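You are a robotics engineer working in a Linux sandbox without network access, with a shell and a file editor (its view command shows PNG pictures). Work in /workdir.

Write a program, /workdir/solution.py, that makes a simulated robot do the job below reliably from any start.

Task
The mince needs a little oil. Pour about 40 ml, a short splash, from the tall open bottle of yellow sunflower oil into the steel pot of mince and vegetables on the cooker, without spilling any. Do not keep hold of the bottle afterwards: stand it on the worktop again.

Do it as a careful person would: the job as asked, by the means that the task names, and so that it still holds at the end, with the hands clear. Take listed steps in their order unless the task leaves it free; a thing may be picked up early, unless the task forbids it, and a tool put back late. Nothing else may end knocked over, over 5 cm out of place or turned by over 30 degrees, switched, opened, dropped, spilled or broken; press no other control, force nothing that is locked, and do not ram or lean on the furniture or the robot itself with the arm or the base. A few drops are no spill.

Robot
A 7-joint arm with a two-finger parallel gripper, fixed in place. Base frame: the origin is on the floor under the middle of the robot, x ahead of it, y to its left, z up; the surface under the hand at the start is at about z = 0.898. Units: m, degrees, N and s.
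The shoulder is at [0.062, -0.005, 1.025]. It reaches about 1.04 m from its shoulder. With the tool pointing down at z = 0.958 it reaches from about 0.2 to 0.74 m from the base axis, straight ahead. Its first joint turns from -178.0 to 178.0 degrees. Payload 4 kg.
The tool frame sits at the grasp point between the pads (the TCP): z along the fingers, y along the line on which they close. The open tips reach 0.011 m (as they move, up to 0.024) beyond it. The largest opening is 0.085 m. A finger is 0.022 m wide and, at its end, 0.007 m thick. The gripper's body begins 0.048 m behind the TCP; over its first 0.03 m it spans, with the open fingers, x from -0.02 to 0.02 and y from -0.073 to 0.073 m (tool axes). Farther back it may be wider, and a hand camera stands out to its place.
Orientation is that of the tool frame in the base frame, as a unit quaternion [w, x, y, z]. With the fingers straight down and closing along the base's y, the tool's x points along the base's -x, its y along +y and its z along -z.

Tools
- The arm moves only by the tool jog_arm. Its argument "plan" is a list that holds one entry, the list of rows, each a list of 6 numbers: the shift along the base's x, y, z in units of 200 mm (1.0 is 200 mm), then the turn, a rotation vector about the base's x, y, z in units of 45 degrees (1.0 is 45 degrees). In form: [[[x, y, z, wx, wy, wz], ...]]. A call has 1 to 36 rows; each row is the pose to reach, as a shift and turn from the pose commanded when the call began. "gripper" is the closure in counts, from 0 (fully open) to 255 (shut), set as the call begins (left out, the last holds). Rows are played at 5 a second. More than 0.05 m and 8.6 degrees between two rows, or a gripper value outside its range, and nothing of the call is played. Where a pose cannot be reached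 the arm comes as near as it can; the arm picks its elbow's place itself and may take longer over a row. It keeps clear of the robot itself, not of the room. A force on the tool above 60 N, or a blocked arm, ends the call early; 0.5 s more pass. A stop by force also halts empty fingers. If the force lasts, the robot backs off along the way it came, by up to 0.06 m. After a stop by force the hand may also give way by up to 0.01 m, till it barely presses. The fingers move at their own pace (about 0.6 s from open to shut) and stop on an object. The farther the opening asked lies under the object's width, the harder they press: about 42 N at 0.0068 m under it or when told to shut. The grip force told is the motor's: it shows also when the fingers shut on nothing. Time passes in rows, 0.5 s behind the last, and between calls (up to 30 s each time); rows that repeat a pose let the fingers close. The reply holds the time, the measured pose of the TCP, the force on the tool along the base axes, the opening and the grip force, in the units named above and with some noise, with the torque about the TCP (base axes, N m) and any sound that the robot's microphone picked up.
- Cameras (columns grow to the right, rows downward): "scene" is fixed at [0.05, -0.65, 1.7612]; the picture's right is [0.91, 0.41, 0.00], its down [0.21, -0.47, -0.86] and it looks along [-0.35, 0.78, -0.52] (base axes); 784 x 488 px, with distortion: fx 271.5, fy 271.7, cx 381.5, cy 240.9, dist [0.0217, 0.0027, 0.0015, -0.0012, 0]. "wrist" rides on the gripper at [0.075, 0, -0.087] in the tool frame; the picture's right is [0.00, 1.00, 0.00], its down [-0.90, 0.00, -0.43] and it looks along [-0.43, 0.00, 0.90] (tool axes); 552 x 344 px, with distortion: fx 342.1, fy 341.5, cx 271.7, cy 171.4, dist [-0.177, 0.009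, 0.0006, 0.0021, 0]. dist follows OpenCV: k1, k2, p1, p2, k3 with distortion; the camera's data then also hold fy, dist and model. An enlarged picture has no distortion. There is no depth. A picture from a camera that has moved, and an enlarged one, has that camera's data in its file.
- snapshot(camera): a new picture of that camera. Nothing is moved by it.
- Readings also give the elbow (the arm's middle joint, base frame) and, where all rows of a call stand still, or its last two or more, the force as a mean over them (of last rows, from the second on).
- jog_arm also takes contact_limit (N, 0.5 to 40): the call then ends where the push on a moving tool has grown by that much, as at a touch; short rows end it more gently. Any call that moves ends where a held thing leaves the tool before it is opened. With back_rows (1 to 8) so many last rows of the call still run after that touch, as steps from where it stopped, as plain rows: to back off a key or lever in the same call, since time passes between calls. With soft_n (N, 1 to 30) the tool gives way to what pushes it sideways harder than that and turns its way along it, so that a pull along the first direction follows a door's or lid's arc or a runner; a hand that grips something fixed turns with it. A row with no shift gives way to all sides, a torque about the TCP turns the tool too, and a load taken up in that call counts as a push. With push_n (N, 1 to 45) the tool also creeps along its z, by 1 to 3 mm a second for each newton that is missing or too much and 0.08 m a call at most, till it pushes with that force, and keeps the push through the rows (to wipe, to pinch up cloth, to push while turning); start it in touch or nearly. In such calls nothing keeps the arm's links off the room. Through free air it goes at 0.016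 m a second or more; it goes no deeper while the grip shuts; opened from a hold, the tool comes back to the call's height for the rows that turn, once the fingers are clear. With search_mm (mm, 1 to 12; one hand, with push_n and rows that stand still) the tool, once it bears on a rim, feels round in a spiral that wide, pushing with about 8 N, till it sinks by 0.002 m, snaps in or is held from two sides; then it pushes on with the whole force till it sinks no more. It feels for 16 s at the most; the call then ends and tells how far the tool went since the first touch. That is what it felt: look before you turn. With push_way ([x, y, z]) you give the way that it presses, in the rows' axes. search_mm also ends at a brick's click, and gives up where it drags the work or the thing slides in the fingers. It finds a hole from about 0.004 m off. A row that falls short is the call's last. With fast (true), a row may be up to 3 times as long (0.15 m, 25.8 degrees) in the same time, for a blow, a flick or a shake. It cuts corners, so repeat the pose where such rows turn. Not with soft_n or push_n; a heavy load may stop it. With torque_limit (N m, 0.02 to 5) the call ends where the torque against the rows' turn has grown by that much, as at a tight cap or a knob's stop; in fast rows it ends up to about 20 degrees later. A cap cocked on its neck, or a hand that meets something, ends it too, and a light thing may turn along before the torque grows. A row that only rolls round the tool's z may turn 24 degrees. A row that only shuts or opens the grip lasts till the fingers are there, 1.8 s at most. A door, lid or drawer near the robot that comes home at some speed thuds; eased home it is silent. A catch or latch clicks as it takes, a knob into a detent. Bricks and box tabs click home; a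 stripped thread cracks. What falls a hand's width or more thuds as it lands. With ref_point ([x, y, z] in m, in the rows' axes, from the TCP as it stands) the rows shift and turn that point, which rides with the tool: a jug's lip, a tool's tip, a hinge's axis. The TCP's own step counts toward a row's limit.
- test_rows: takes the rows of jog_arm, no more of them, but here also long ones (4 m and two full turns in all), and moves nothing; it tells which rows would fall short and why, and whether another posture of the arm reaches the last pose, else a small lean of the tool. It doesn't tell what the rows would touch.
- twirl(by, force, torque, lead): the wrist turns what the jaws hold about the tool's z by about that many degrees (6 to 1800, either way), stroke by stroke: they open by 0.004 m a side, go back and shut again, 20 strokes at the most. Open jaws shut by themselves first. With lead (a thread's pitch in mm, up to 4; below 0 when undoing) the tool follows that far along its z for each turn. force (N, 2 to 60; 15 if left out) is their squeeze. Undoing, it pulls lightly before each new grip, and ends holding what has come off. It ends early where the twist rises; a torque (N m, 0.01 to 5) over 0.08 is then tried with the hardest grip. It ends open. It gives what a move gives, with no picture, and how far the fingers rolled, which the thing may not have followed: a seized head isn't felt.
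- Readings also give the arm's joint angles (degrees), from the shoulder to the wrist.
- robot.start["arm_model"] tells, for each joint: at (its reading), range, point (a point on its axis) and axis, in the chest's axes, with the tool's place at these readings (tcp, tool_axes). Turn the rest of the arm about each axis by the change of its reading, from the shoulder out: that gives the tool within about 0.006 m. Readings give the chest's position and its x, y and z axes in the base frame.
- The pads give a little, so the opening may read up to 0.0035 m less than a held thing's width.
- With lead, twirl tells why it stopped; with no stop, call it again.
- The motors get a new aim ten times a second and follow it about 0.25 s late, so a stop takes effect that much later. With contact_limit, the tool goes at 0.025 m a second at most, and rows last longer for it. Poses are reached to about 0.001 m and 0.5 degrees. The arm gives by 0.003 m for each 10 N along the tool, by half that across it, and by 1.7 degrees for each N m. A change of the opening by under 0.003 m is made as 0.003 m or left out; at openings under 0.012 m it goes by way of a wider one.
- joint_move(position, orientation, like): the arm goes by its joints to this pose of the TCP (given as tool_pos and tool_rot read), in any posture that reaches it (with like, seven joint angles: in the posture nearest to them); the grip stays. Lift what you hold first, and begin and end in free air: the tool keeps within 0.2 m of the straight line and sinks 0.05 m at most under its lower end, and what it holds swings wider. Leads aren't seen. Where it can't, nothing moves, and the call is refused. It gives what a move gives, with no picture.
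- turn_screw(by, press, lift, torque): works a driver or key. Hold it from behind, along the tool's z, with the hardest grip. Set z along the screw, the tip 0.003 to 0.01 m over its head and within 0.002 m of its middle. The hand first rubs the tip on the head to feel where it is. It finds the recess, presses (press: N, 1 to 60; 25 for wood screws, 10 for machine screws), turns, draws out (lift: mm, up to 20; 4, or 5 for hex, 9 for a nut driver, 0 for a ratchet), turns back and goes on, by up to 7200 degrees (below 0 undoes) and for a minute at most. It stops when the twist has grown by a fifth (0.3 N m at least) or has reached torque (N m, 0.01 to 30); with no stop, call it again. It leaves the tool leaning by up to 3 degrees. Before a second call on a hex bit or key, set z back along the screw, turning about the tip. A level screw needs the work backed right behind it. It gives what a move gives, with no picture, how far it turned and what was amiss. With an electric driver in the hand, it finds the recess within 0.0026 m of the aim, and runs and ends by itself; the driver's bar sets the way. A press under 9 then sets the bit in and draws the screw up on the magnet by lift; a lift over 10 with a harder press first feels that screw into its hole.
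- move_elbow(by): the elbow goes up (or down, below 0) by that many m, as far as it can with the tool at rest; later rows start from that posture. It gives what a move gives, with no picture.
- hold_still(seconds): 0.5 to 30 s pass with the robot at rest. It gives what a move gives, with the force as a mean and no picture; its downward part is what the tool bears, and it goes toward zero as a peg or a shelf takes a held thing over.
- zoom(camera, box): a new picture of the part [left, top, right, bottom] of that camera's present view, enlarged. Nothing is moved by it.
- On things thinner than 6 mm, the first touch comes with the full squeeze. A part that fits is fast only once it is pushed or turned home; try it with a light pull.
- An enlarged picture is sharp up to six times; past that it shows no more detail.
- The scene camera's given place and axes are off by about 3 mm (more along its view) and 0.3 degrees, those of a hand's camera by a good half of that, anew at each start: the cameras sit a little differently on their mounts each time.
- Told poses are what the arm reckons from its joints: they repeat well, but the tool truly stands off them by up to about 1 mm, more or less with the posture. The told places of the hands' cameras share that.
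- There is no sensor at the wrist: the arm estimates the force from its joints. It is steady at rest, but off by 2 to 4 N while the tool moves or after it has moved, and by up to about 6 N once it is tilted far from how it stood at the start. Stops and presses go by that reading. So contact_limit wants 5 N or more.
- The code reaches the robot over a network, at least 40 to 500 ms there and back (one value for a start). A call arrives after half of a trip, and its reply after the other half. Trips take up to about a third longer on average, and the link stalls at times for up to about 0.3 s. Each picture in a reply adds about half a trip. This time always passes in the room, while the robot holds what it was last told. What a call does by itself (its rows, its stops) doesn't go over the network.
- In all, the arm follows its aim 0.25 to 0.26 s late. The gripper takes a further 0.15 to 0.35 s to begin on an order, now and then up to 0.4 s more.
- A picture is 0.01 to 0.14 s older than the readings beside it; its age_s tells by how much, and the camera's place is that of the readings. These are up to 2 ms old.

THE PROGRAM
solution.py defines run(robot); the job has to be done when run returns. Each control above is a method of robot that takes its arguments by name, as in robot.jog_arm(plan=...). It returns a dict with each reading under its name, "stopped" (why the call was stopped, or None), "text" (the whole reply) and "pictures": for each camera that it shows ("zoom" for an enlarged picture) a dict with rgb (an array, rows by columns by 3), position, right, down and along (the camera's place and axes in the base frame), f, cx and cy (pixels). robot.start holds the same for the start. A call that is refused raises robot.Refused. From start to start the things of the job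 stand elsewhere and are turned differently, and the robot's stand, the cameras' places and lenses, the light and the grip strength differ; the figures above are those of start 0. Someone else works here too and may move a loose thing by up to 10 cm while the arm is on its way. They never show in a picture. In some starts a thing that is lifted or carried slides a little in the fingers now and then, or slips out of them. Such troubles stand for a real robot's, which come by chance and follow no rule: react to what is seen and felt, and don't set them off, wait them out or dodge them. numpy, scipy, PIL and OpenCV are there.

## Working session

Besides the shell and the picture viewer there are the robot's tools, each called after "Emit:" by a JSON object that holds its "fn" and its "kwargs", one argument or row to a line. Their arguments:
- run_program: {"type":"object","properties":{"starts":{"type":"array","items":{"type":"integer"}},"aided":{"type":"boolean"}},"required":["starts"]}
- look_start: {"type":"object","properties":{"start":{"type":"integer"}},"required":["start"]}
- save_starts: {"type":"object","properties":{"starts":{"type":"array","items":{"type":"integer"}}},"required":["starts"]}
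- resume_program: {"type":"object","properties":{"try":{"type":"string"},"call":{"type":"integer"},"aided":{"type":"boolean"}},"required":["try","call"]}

Start 0 reads:
time_s: 0.0
tool_pos: [0.3858, 0.2018, 1.2551]
tool_rot: [0.0, -0.001, 1.0, 0.0]
wrist_force: [0.0, 0.0, 0.0]
wrist_torque: [0.0, 0.0, 0.0]
width: 0.0853
grasp_force: 0.0
joint angles: [24.3, 13.8, -11.2, 51.9, 2.9, 114.5, 146.0]
elbow: [0.1522, 0.0361, 1.4343]
chest position: [0.0001, -0.0, 1.025]
chest axes: [[1.0, 0.0004, 0.0], [-0.0004, 1.0, 0.0], [0.0, 0.0, 1.0]]
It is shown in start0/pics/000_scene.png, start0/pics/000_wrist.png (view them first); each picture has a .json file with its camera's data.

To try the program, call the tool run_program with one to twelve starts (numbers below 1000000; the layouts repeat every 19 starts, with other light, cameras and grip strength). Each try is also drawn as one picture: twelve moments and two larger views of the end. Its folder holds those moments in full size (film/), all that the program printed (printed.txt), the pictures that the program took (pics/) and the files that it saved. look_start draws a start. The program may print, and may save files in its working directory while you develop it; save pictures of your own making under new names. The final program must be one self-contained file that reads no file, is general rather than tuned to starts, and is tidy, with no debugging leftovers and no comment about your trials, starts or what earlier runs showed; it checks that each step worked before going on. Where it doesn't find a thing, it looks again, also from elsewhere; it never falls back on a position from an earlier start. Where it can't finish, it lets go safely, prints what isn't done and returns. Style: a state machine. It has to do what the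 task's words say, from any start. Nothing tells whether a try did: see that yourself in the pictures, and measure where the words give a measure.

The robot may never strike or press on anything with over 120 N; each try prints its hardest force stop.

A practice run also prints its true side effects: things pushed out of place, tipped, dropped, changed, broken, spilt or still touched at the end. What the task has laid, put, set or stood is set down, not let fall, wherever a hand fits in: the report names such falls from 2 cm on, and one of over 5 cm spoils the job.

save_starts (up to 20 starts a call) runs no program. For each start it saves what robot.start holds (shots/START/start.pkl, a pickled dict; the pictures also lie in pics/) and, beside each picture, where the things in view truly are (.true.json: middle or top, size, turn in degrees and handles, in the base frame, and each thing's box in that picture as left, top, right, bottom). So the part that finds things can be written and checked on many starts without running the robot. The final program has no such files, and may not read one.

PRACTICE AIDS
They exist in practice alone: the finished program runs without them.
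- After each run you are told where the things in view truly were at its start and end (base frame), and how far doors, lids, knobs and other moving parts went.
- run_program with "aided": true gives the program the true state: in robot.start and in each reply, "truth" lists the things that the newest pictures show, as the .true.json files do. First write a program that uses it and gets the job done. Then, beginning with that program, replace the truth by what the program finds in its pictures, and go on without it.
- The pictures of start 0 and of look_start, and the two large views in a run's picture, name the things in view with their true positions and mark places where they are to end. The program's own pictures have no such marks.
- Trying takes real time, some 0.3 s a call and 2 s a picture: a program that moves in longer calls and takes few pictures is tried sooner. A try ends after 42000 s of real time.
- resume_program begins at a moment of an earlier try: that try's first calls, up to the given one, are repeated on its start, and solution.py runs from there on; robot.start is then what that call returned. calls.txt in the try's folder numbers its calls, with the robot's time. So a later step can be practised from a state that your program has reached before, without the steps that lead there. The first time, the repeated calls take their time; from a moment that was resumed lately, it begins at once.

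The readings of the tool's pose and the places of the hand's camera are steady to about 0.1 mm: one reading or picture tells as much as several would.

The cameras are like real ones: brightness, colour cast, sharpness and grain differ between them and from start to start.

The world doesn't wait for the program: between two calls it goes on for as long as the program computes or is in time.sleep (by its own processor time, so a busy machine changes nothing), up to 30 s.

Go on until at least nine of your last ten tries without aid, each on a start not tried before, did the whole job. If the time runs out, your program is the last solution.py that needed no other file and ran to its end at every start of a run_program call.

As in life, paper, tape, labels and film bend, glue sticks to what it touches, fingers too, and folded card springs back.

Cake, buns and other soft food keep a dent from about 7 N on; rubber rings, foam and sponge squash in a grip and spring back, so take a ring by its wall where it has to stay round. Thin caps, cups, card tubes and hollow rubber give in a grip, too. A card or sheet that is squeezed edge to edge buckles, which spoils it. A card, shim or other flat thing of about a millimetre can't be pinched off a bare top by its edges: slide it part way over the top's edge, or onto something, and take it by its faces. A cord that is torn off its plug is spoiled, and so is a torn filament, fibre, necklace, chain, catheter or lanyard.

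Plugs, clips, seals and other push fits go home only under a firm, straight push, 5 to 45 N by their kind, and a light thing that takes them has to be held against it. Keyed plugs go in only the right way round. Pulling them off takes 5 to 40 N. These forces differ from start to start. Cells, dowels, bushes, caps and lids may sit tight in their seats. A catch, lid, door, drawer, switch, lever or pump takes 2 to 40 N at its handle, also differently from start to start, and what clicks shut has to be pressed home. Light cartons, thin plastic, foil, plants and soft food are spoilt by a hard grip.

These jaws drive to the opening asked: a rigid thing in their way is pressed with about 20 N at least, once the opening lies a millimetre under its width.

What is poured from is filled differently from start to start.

```bash
cd /workdir; ls -laR . | head -50; cat start0/pics/*.json; nproc; free -g; python3 -c "import cv2, numpy, scipy; print(cv2.__version__, numpy.__version__, scipy.__version__)"
```

```text
.:
total 16
drwxr-xr-x  4 agent agent 4096 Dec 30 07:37 .
drwxr-xr-x 22 root  root  4096 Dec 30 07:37 ..
drwxr-xr-x  2 agent agent 4096 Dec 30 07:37 pics
drwxr-xr-x  3 agent agent 4096 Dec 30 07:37 start0

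./pics:
total 8
drwxr-xr-x 2 agent agent 4096 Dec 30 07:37 .
drwxr-xr-x 4 agent agent 4096 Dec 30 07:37 ..

./start0:
total 12
drwxr-xr-x 3 agent agent 4096 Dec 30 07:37 .
drwxr-xr-x 4 agent agent 4096 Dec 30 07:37 ..
drwxr-xr-x 2 agent agent 4096 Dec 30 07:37 pics

./start0/pics:
total 692
drwxr-xr-x 2 agent agent   4096 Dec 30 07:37 .
drwxr-xr-x 3 agent agent   4096 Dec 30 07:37 ..
-rw-r--r-- 1 agent agent    269 Jan  1  1970 000_scene.json
-rw-r--r-- 1 agent agent 440122 Jan  1  1970 000_scene.png
-rw-r--r-- 1 agent agent    272 Jan  1  1970 000_wrist.json
-rw-r--r-- 1 agent agent 246183 Jan  1  1970 000_wrist.png
{"position": [0.05, -0.65, 1.7612], "right": [0.9125, 0.409, 0.0], "down": [0.2116, -0.4721, -0.8558], "along": [-0.35, 0.7809, -0.5174], "f": 271.5, "cx": 381.5, "cy": 240.9, "fy": 271.7, "dist": [0.0217, 0.0027, 0.0015, -0.0012, 0], "model": "radial", "age_s": 0.021}{"position": [0.3102, 0.2011, 1.3429], "right": [-0.0007, 1.0, -0.0002], "down": [0.9024, 0.0006, 0.4309], "along": [0.4309, 0.0002, -0.9024], "f": 342.1, "cx": 271.7, "cy": 171.4, "fy": 341.5, "dist": [-0.177, 0.009, 0.0006, 0.0021, 0], "model": "radial", "age_s": 0.016}2
               total        used        free      shared  buff/cache   available
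Mem:               3           0           3           0           0           3
Swap:              0           0           0
4.12.0 2.3.5 1.16.1
```

View /workdir/start0/pics/000_scene.png

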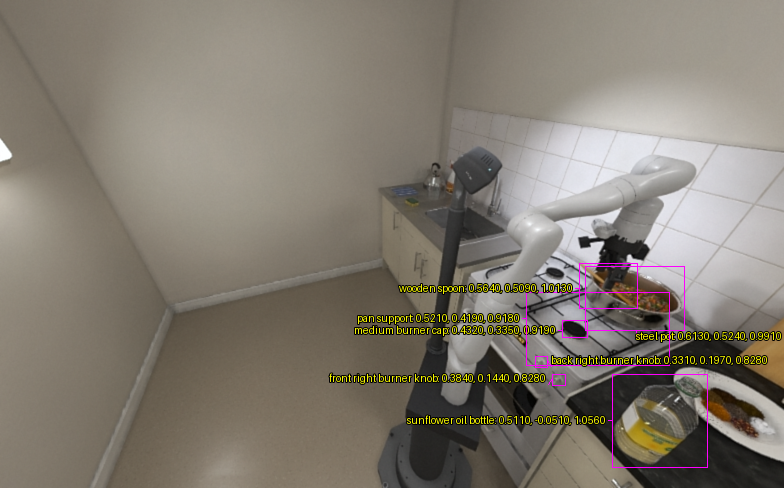

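View /workdir/start0/pics/000_wrist.png

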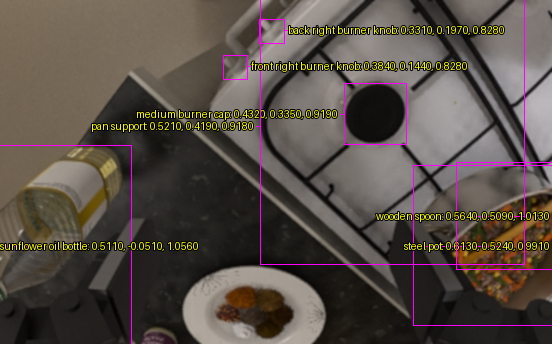

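Emit:
{"fn": "save_starts", "kwargs": {
  "starts": [0,1,2,3,4,5,6,7,8,9,10,11,12,13,14,15,16,17,18]
}}

```text
shots/0: start.pkl, pics/000_scene.true.json, pics/000_wrist.true.json
shots/1: start.pkl, pics/000_scene.true.json, pics/000_wrist.true.json
shots/2: start.pkl, pics/000_scene.true.json, pics/000_wrist.true.json
shots/3: start.pkl, pics/000_scene.true.json, pics/000_wrist.true.json
shots/4: start.pkl, pics/000_scene.true.json, pics/000_wrist.true.json
shots/5: start.pkl, pics/000_scene.true.json, pics/000_wrist.true.json
shots/6: start.pkl, pics/000_scene.true.json, pics/000_wrist.true.json
shots/7: start.pkl, pics/000_scene.true.json, pics/000_wrist.true.json
shots/8: start.pkl, pics/000_scene.true.json, pics/000_wrist.true.json
shots/9: start.pkl, pics/000_scene.true.json, pics/000_wrist.true.json
shots/10: start.pkl, pics/000_scene.true.json, pics/000_wrist.true.json
shots/11: start.pkl, pics/000_scene.true.json, pics/000_wrist.true.json
shots/12: start.pkl, pics/000_scene.true.json, pics/000_wrist.true.json
shots/13: start.pkl, pics/000_scene.true.json, pics/000_wrist.true.json
shots/14: start.pkl, pics/000_scene.true.json, pics/000_wrist.true.json
shots/15: start.pkl, pics/000_scene.true.json, pics/000_wrist.true.json
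shots/16: start.pkl, pics/000_scene.true.json, pics/000_wrist.true.json
shots/17: start.pkl, pics/000_scene.true.json, pics/000_wrist.true.json
shots/18: start.pkl, pics/000_scene.true.json, pics/000_wrist.true.json
```

```bash
cd /workdir; ls -R shots/0; cat shots/0/pics/*.true.json; python3 -c "
import pickle
d=pickle.load(open('shots/0/start.pkl','rb'))
for k,v in d.items():
    if k=='pictures':
        for c,p in v.items():
            print(c,{a:(b if a!='rgb' else b.shape) for a,b in p.items()})
    else: print(k,repr(v))
"
```

```text
shots/0:
pics
start.pkl

shots/0/pics:
000_scene.json
000_scene.png
000_scene.true.json
000_wrist.json
000_wrist.png
000_wrist.true.json
{"time_s": 0.0, "things": [{"name": "sunflower oil bottle", "centre": [0.511, -0.051, 1.056], "size": [0.08, 0.08, 0.273], "yaw": -2.0, "tilt": 0, "foot_top_z": [0.92, 1.193], "box": [612, 374, 707, 467]}, {"name": "steel pot", "centre": [0.613, 0.524, 0.991], "size": [0.341, 0.278, 0.107], "yaw": -105.0, "tilt": 0, "foot_top_z": [0.938, 1.045], "handles": [[0.57, 0.366, 1.021], [0.655, 0.682, 1.021]], "box": [585, 266, 684, 330]}, {"name": "medium burner cap", "centre": [0.432, 0.335, 0.919], "size": [0.08, 0.08, 0.007], "yaw": -45.0, "tilt": 0, "foot_top_z": [0.915, 0.922], "box": [562, 320, 587, 337]}, {"name": "pan support", "centre": [0.521, 0.419, 0.918], "size": [0.267, 0.486, 0.04], "yaw": -45.0, "tilt": 0, "foot_top_z": [0.898, 0.938], "box": [526, 292, 669, 365]}, {"name": "back right burner knob", "centre": [0.331, 0.197, 0.828], "handles": [[0.325, 0.191, 0.828]], "moves": "turns", "axis": [-0.71, -0.71, 0.0], "pivot": [0.339, 0.205, 0.828], "now": 0.0, "shut_open": [0.0, 170.0], "box": [535, 356, 547, 367]}, {"name": "front right burner knob", "centre": [0.384, 0.144, 0.828], "handles":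 [[0.378, 0.138, 0.828]], "moves": "turns", "axis": [-0.71, -0.71, 0.0], "pivot": [0.392, 0.152, 0.828], "now": 0.0, "shut_open": [0.0, 170.0], "box": [552, 374, 565, 385]}, {"name": "wooden spoon", "centre": [0.564, 0.509, 1.013], "size": [0.318, 0.044, 0.012], "yaw": -20.0, "tilt": 26, "foot_top_z": [0.937, 1.089], "box": [579, 263, 637, 308]}]}{"time_s": 0.0, "things": [{"name": "sunflower oil bottle", "centre": [0.511, -0.051, 1.056], "size": [0.08, 0.08, 0.273], "yaw": -2.0, "tilt": 0, "foot_top_z": [0.92, 1.193], "box": [-40, 145, 131, 347]}, {"name": "steel pot", "centre": [0.613, 0.524, 0.991], "size": [0.341, 0.278, 0.107], "yaw": -105.0, "tilt": 0, "foot_top_z": [0.938, 1.045], "handles": [[0.57, 0.366, 1.021], [0.655, 0.682, 1.021]], "box": [413, 165, 589, 325]}, {"name": "medium burner cap", "centre": [0.432, 0.335, 0.919], "size": [0.08, 0.08, 0.007], "yaw": -45.0, "tilt": 0, "foot_top_z": [0.915, 0.922], "box": [344, 83, 406, 144]}, {"name": "pan support", "centre": [0.521, 0.419, 0.918], "size": [0.267, 0.486, 0.04], "yaw": -45.0, "tilt": 0, "foot_top_z": [0.898, 0.938], "box": [260, -27, 524, 264]}, {"name": "back right burner knob", "centre": [0.331, 0.197, 0.828], "handles": [[0.325, 0.191, 0.828]], "moves": "turns", "axis": [-0.71, -0.71, 0.0], "pivot": [0.339, 0.205, 0.828], "now": 0.0, "shut_open": [0.0, 170.0], "box": [259, 19, 284, 43]}, {"name": "front right burner knob", "centre": [0.384, 0.144, 0.828], "handles": [[0.378, 0.138, 0.828]], "moves": "turns", "axis": [-0.71, -0.71, 0.0], "pivot": [0.392, 0.152, 0.828], "now": 0.0, "shut_open": [0.0, 170.0], "box": [223, 55, 247, 79]}, {"name": "wooden spoon", "centre": [0.564, 0.509, 1.013], "size": [0.318, 0.044, 0.012], "yaw": -20.0, "tilt": 26, "foot_top_z": [0.937, 1.089], "box": [456, 162, 596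, 269]}]}stopped None
text 'time_s: 0.0\ntool_pos: [0.3858, 0.2018, 1.2551]\ntool_rot: [0.0, -0.001, 1.0, 0.0]\nwrist_force: [0.0, 0.0, 0.0]\nwrist_torque: [0.0, 0.0, 0.0]\nwidth: 0.0853\ngrasp_force: 0.0\njoint angles: [24.3, 13.8, -11.2, 51.9, 2.9, 114.5, 146.0]\nelbow: [0.1522, 0.0361, 1.4343]\nchest position: [0.0001, -0.0, 1.025]\nchest axes: [[1.0, 0.0004, 0.0], [-0.0004, 1.0, 0.0], [0.0, 0.0, 1.0]]'
time_s 0.0
tool_pos [0.3858, 0.2018, 1.2551]
tool_rot [0.0, -0.001, 1.0, 0.0]
wrist_force [0.0, 0.0, 0.0]
wrist_torque [0.0, 0.0, 0.0]
width 0.0853
grasp_force 0.0
joint angles [24.3, 13.8, -11.2, 51.9, 2.9, 114.5, 146.0]
elbow [0.1522, 0.0361, 1.4343]
chest position [0.0001, -0.0, 1.025]
chest axes [[1.0, 0.0004, 0.0], [-0.0004, 1.0, 0.0], [0.0, 0.0, 1.0]]
scene {'position': array([ 0.05  , -0.65  ,  1.7612]), 'right': array([0.9125, 0.409 , 0.    ]), 'down': array([ 0.2116, -0.4721, -0.8558]), 'along': array([-0.35  ,  0.7809, -0.5174]), 'f': 271.5, 'cx': 381.5, 'cy': 240.9, 'fy': 271.7, 'dist': array([ 0.0217,  0.0027,  0.0015, -0.0012,  0.    ]), 'model': 'radial', 'age_s': 0.021, 'rgb': (488, 784, 3)}
wrist {'position': array([0.3102, 0.2011, 1.3429]), 'right': array([-7.e-04,  1.e+00, -2.e-04]), 'down': array([9.024e-01, 6.000e-04, 4.309e-01]), 'along': array([ 4.309e-01,  2.000e-04, -9.024e-01]), 'f': 342.1, 'cx': 271.7, 'cy': 171.4, 'fy': 341.5, 'dist': array([-0.177 ,  0.009 ,  0.0006,  0.0021,  0.    ]), 'model': 'radial', 'age_s': 0.016, 'rgb': (344, 552, 3)}
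arm_model {'at': [24.34, 13.78, -11.25, 51.94, 2.95, 114.47, 146.0], 'range': [[-175.0, 175.0], [-126.0, 126.0], [-175.0, 175.0], [2.0, 145.0], [-175.0, 175.0], [-117.0, 117.0], [-175.0, 175.0]], 'point': [[0.06, 0.0, -0.1284], [0.0622, -0.0049, 0.0], [0.1105, 0.01, 0.2043], [0.1525, 0.0358, 0.4089], [0.3059, 0.1472, 0.4957], [0.3857, 0.2013, 0.5396], [0.3857, 0.2015, 0.3722]], 'axis': [[0.0, 0.0, 1.0], [-0.4122, 0.9111, 0.0], [-0.2171, -0.0982, -0.9712], [-0.5768, 0.8155, 0.0465], [-0.7539, -0.5096, -0.4148], [-0.5599, 0.8286, -0.0003], [-0.0006, 0.0, 1.0]], 'slides': [False, False, False, False, False, False, False], 'tcp': [0.3858, 0.2015, 0.2301], 'tool_axes': [[-1.0, -0.0009, -0.0006], [-0.0009, 1.0, 0.0], [0.0006, 0.0, -1.0]]}
```

```bash
cd /workdir; cat > summ.py <<'E'
import pickle, json, numpy as np, cv2
sc=[];wr=[]
for s in range(19):
    d=pickle.load(open(f'shots/{s}/start.pkl','rb'))
    th={}
    for c in('scene','wrist'):
        for t in json.load(open(f'shots/{s}/pics/000_{c}.true.json'))['things']: th[t['name']]=t
    print(s,'tcp',d['tool_pos'],d['tool_rot'],d['joint angles'],'chest',d['chest position'],'scene',d['pictures']['scene']['position'],d['pictures']['scene']['along'],d['pictures']['scene']['f'],d['pictures']['wrist']['f'])
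    for n,t in th.items():
        if 'knob' in n or 'cap' in n: continue
        print('     ',n,t['centre'],t.get('size'),t.get('yaw'),t.get('tilt'),t.get('foot_top_z'))
    a=d['pictures']['scene']['rgb'].copy();cv2.putText(a,str(s),(10,40),0,1.2,(255,0,0),2);sc.append(a)
    a=d['pictures']['wrist']['rgb'].copy();cv2.putText(a,str(s),(10,40),0,1.2,(255,0,0),2);wr.append(a)
def sheet(l,c,name):
    l=list(l)
    h=max(a.shape[0] for a in l);w=max(a.shape[1] for a in l)
    l=[np.pad(a,((0,h-a.shape[0]),(0,w-a.shape[1]),(0,0))) for a in l]
    while len(l)%c: l.append(np.zeros_like(l[0]))
    cv2.imwrite(name,np.vstack([np.hstack(l[i:i+c]) for i in range(0,len(l),c)])[...,::-1])
sheet(sc[:6],2,'v_sc0.png');sheet(sc[6:12],2,'v_sc1.png');sheet(sc[12:],2,'v_sc2.png')
sheet(wr[:9],3,'v_wr0.png');sheet(wr[9:],3,'v_wr1.png')
E
python3 summ.py
```

```text
0 tcp [0.3858, 0.2018, 1.2551] [0.0, -0.001, 1.0, 0.0] [24.3, 13.8, -11.2, 51.9, 2.9, 114.5, 146.0] chest [0.0001, -0.0, 1.025] scene [ 0.05   -0.65    1.7612] [-0.35    0.7809 -0.5174] 271.5 342.1
      sunflower oil bottle [0.511, -0.051, 1.056] [0.08, 0.08, 0.273] -2.0 0 [0.92, 1.193]
      steel pot [0.613, 0.524, 0.991] [0.341, 0.278, 0.107] -105.0 0 [0.938, 1.045]
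      pan support [0.521, 0.419, 0.918] [0.267, 0.486, 0.04] -45.0 0 [0.898, 0.938]
      wooden spoon [0.564, 0.509, 1.013] [0.318, 0.044, 0.012] -20.0 26 [0.937, 1.089]
1 tcp [0.0809, 0.3671, 1.255] [0.0, -0.001, 1.0, 0.0] [81.1, 11.2, -7.8, 55.1, 1.7, 113.7, 92.0] chest [-0.0, -0.0, 1.025] scene [0.4855 0.1963 2.1017] [-0.0783  0.1205 -0.9896] 659.1 342.1
      sunflower oil bottle [0.479, 0.107, 1.056] [0.08, 0.08, 0.273] 175.0 0 [0.92, 1.193]
      steel pot [0.577, 0.559, 0.991] [0.341, 0.278, 0.107] -105.0 0 [0.938, 1.045]
2 tcp [0.3572, 0.1172, 1.2545] [0.0, -0.001, 1.0, -0.001] [6.1, 4.6, -17.5, 63.2, 1.6, 112.4, 157.1] chest [0.0001, -0.0001, 1.0247] scene [0.4822 0.0038 2.0903] [-0.071   0.2109 -0.9749] 549.4 342.1
      sunflower oil bottle [0.503, -0.069, 1.056] [0.08, 0.08, 0.273] 13.0 0 [0.92, 1.193]
      steel pot [0.577, 0.488, 0.991] [0.341, 0.278, 0.107] -105.0 0 [0.938, 1.045]
      pan support [0.485, 0.384, 0.918] [0.267, 0.486, 0.04] -45.0 0 [0.898, 0.938]
3 tcp [0.2767, 0.2547, 1.2548] [0.0, 0.0, 1.0, 0.0] [56.0, 5.9, 8.0, 61.5, -0.9, 112.7, 131.6] chest [-0.0, 0.0001, 1.0247] scene [ 0.2073 -0.5516  2.1515] [ 0.2227  0.6065 -0.7632] 633.2 342.1
      sunflower oil bottle [0.514, -0.066, 1.056] [0.08, 0.08, 0.273] -24.0 0 [0.92, 1.193]
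      steel pot [0.577, 0.559, 0.991] [0.341, 0.278, 0.107] -105.0 0 [0.938, 1.045]
      pan support [0.485, 0.454, 0.918] [0.267, 0.486, 0.04] -45.0 0 [0.898, 0.938]
4 tcp [0.2754, 0.3761, 1.2537] [0.002, 0.0, 1.0, 0.002] [60.1, 21.4, 0.1, 40.8, 0.0, 117.5, 120.0] chest [-0.0, -0.0, 1.0249] scene [-0.3367  0.6472  1.421 ] [ 0.8683 -0.3954 -0.2995] 659.1 342.1
      sunflower oil bottle [0.542, -0.066, 1.056] [0.08, 0.08, 0.273] -69.0 0 [0.92, 1.193]
      steel pot [0.542, 0.524, 0.991] [0.341, 0.278, 0.107] -105.0 0 [0.938, 1.045]
      wooden spoon [0.493, 0.509, 1.013] [0.318, 0.044, 0.012] -20.0 26 [0.937, 1.089]
      pan support [0.247, 0.622, 0.918] [0.276, 0.486, 0.04] -45.0 0 [0.898, 0.938]
5 tcp [0.3253, 0.3249, 1.2547] [0.0, 0.0, 1.0, 0.0] [52.3, 19.2, 3.4, 43.9, -1.3, 116.9, 130.3] chest [0.0001, -0.0, 1.0248] scene [ 0.4563 -0.0382  2.0698] [-0.0807  0.3225 -0.9431] 477.7 342.1
      sunflower oil bottle [0.473, 0.005, 1.056] [0.08, 0.08, 0.273] -175.0 0 [0.92, 1.193]
      steel pot [0.542, 0.595, 0.991] [0.341, 0.278, 0.107] -105.0 0 [0.938, 1.045]
      pan support [0.45, 0.49, 0.918] [0.267, 0.486, 0.04] -45.0 0 [0.898, 0.938]
      wooden spoon [0.493, 0.58, 1.013] [0.318, 0.044, 0.012] -20.0 26 [0.937, 1.089]
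6 tcp [0.3724, 0.0567, 1.2551] [0.002, 0.0, 1.0, 0.0] [121.9, -17.6, 82.1, 65.7, 19.5, 115.2, 148.4] chest [0.0, -0.0001, 1.0248] scene [ 0.949  -0.3469  1.7888] [-0.4799  0.5369 -0.6939] 529.9 342.1
      sunflower oil bottle [0.71, -0.109, 1.056] [0.08, 0.08, 0.273] 147.0 0 [0.92, 1.193]
      steel pot [0.613, 0.524, 0.991] [0.341, 0.278, 0.107] -105.0 0 [0.938, 1.045]
7 tcp [0.279, 0.2523, 1.2541] [0.0, -0.001, 1.0, -0.001] [54.9, 5.8, 7.3, 61.7, -0.7, 112.6, 132.2] chest [0.0001, -0.0, 1.0249] scene [ 0.647  -0.6096  2.1041] [-0.1235  0.6686 -0.7333] 619.1 342.1
      sunflower oil bottle [0.638, -0.051, 1.056] [0.08, 0.08, 0.273] 5.0 0 [0.92, 1.193]
      steel pot [0.577, 0.63, 0.991] [0.341, 0.278, 0.107] -105.0 0 [0.938, 1.045]
8 tcp [0.3702, -0.0656, 1.2551] [0.001, -0.001, 1.0, -0.001] [51.3, 5.2, 73.6, 65.6, -5.4, 112.7, -159.8] chest [-0.0001, -0.0001, 1.0248] scene [ 0.517  -0.0371  2.0902] [-0.0239  0.2899 -0.9568] 409.7 342.1
      sunflower oil bottle [0.59, -0.061, 1.056] [0.08, 0.08, 0.273] 109.0 0 [0.92, 1.193]
      steel pot [0.613, 0.595, 0.991] [0.341, 0.278, 0.107] -105.0 0 [0.938, 1.045]
9 tcp [0.3664, 0.0853, 1.2553] [0.001, 0.0, 1.0, 0.001] [126.1, -14.5, 87.2, 65.6, 15.9, 114.2, 147.7] chest [0.0001, 0.0, 1.0247] scene [0.05   0.5    1.6011] [ 0.4327 -0.5722 -0.6967] 321.3 342.1
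      sunflower oil bottle [0.709, -0.119, 1.056] [0.08, 0.08, 0.273] -31.0 0 [0.92, 1.193]
      steel pot [0.613, 0.524, 0.991] [0.341, 0.278, 0.107] -105.0 0 [0.938, 1.045]
10 tcp [0.3742, 0.0378, 1.255] [0.001, -0.001, 1.0, 0.001] [121.6, -22.2, 76.1, 65.7, 24.5, 117.5, 145.4] chest [-0.0002, 0.0, 1.0246] scene [-0.5964  0.8249  1.6084] [ 0.8078 -0.4628 -0.365 ] 659.1 342.1
      sunflower oil bottle [0.569, -0.093, 1.056] [0.08, 0.08, 0.273] -80.0 0 [0.92, 1.193]
      steel pot [0.577, 0.559, 0.991] [0.341, 0.278, 0.107] -105.0 0 [0.938, 1.045]
11 tcp [0.2883, 0.2416, 1.255] [0.0, 0.0, 1.0, 0.0] [47.1, 5.7, 0.9, 61.7, -0.1, 112.6, 133.8] chest [-0.0001, -0.0001, 1.0248] scene [ 0.7607 -0.5293  1.711 ] [-0.227   0.74   -0.6331] 462.6 342.1
      sunflower oil bottle [0.754, -0.167, 1.056] [0.08, 0.08, 0.273] 46.0 0 [0.92, 1.193]
      steel pot [0.613, 0.524, 0.991] [0.341, 0.278, 0.107] -105.0 0 [0.938, 1.045]
      pan support [0.521, 0.419, 0.918] [0.267, 0.486, 0.04] -45.0 0 [0.898, 0.938]
12 tcp [0.3687, -0.0744, 1.2549] [0.0, -0.001, 1.0, 0.0] [42.3, 4.2, 63.9, 65.5, -4.1, 112.6, -160.1] chest [0.0001, -0.0001, 1.0248] scene [0.05   0.65   1.6012] [ 0.482  -0.6103 -0.6286] 299.2 342.1
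      sunflower oil bottle [0.605, 0.152, 1.056] [0.08, 0.08, 0.273] -117.0 0 [0.92, 1.193]
      steel pot [0.613, 0.595, 0.991] [0.341, 0.278, 0.107] -105.0 0 [0.938, 1.045]
13 tcp [0.2175, 0.3064, 1.2544] [0.0, 0.0, 1.0, -0.001] [68.5, 7.4, 7.5, 59.8, -1.0, 112.9, 118.5] chest [-0.0002, -0.0, 1.0249] scene [0.5558 0.0061 2.0879] [-0.0809  0.2602 -0.9622] 518.8 342.1
      sunflower oil bottle [0.566, -0.03, 1.056] [0.08, 0.08, 0.273] 162.0 0 [0.92, 1.193]
      steel pot [0.648, 0.559, 0.991] [0.341, 0.278, 0.107] -105.0 0 [0.938, 1.045]
14 tcp [0.1736, 0.3334, 1.2556] [0.0, 0.001, 1.0, 0.001] [71.4, 8.6, 0.7, 58.2, -0.1, 113.1, 109.1] chest [-0.0001, -0.0001, 1.0251] scene [0.4247 0.1339 2.1276] [-0.0351  0.154  -0.9875] 578.4 342.1
      sunflower oil bottle [0.414, 0.074, 1.056] [0.08, 0.08, 0.273] 148.0 0 [0.92, 1.193]
      steel pot [0.577, 0.559, 0.991] [0.341, 0.278, 0.107] -105.0 0 [0.938, 1.045]
15 tcp [0.3747, -0.0348, 1.2552] [0.001, -0.001, 1.0, -0.001] [54.8, 4.5, 70.1, 65.7, -4.6, 112.6, -166.5] chest [0.0, 0.0001, 1.0248] scene [0.05   0.5    1.6011] [ 0.5713 -0.3239 -0.7541] 383.9 342.1
      sunflower oil bottle [0.626, -0.17, 1.056] [0.08, 0.08, 0.273] -76.0 0 [0.92, 1.193]
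      steel pot [0.577, 0.559, 0.991] [0.341, 0.278, 0.107] -105.0 0 [0.938, 1.045]
16 tcp [0.3256, 0.3245, 1.2551] [0.0, 0.0, 1.0, 0.001] [52.2, 19.2, 3.4, 43.8, -1.3, 116.9, 130.4] chest [0.0001, -0.0001, 1.0247] scene [ 0.6485 -0.13    2.0743] [-0.17    0.2907 -0.9416] 433.3 342.1
      sunflower oil bottle [0.644, -0.16, 1.056] [0.08, 0.08, 0.273] -164.0 0 [0.92, 1.193]
      steel pot [0.577, 0.559, 0.991] [0.341, 0.278, 0.107] -105.0 0 [0.938, 1.045]
      pan support [0.485, 0.454, 0.918] [0.267, 0.486, 0.04] -45.0 0 [0.898, 0.938]
      wooden spoon [0.529, 0.544, 1.013] [0.318, 0.044, 0.012] -20.0 26 [0.937, 1.089]
17 tcp [0.3762, 0.0083, 1.2548] [0.0, 0.0, 1.0, 0.001] [115.5, -21.3, 77.4, 65.8, 23.4, 117.0, 152.1] chest [0.0001, -0.0, 1.0248] scene [ 0.6112 -0.4268  1.7326] [-0.1119  0.7644 -0.6349] 537.3 342.1
      sunflower oil bottle [0.569, -0.003, 1.056] [0.08, 0.08, 0.273] 10.0 0 [0.92, 1.193]
      steel pot [0.613, 0.524, 0.991] [0.341, 0.278, 0.107] -105.0 0 [0.938, 1.045]
18 tcp [0.2768, 0.3667, 1.2542] [-0.001, -0.002, 1.0, 0.0] [63.6, 20.3, 8.9, 42.5, -3.6, 117.4, 123.3] chest [0.0, -0.0, 1.0247] scene [ 0.335  -0.2783  1.9574] [ 0.1597  0.5007 -0.8507] 399.3 342.1
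      sunflower oil bottle [0.543, -0.093, 1.056] [0.08, 0.08, 0.273] 53.0 0 [0.92, 1.193]
      steel pot [0.577, 0.559, 0.991] [0.341, 0.278, 0.107] -105.0 0 [0.938, 1.045]
      pan support [0.282, 0.658, 0.918] [0.276, 0.486, 0.04] -45.0 0 [0.898, 0.938]
      wooden spoon [0.529, 0.544, 1.013] [0.318, 0.044, 0.012] -20.0 26 [0.937, 1.089]
```

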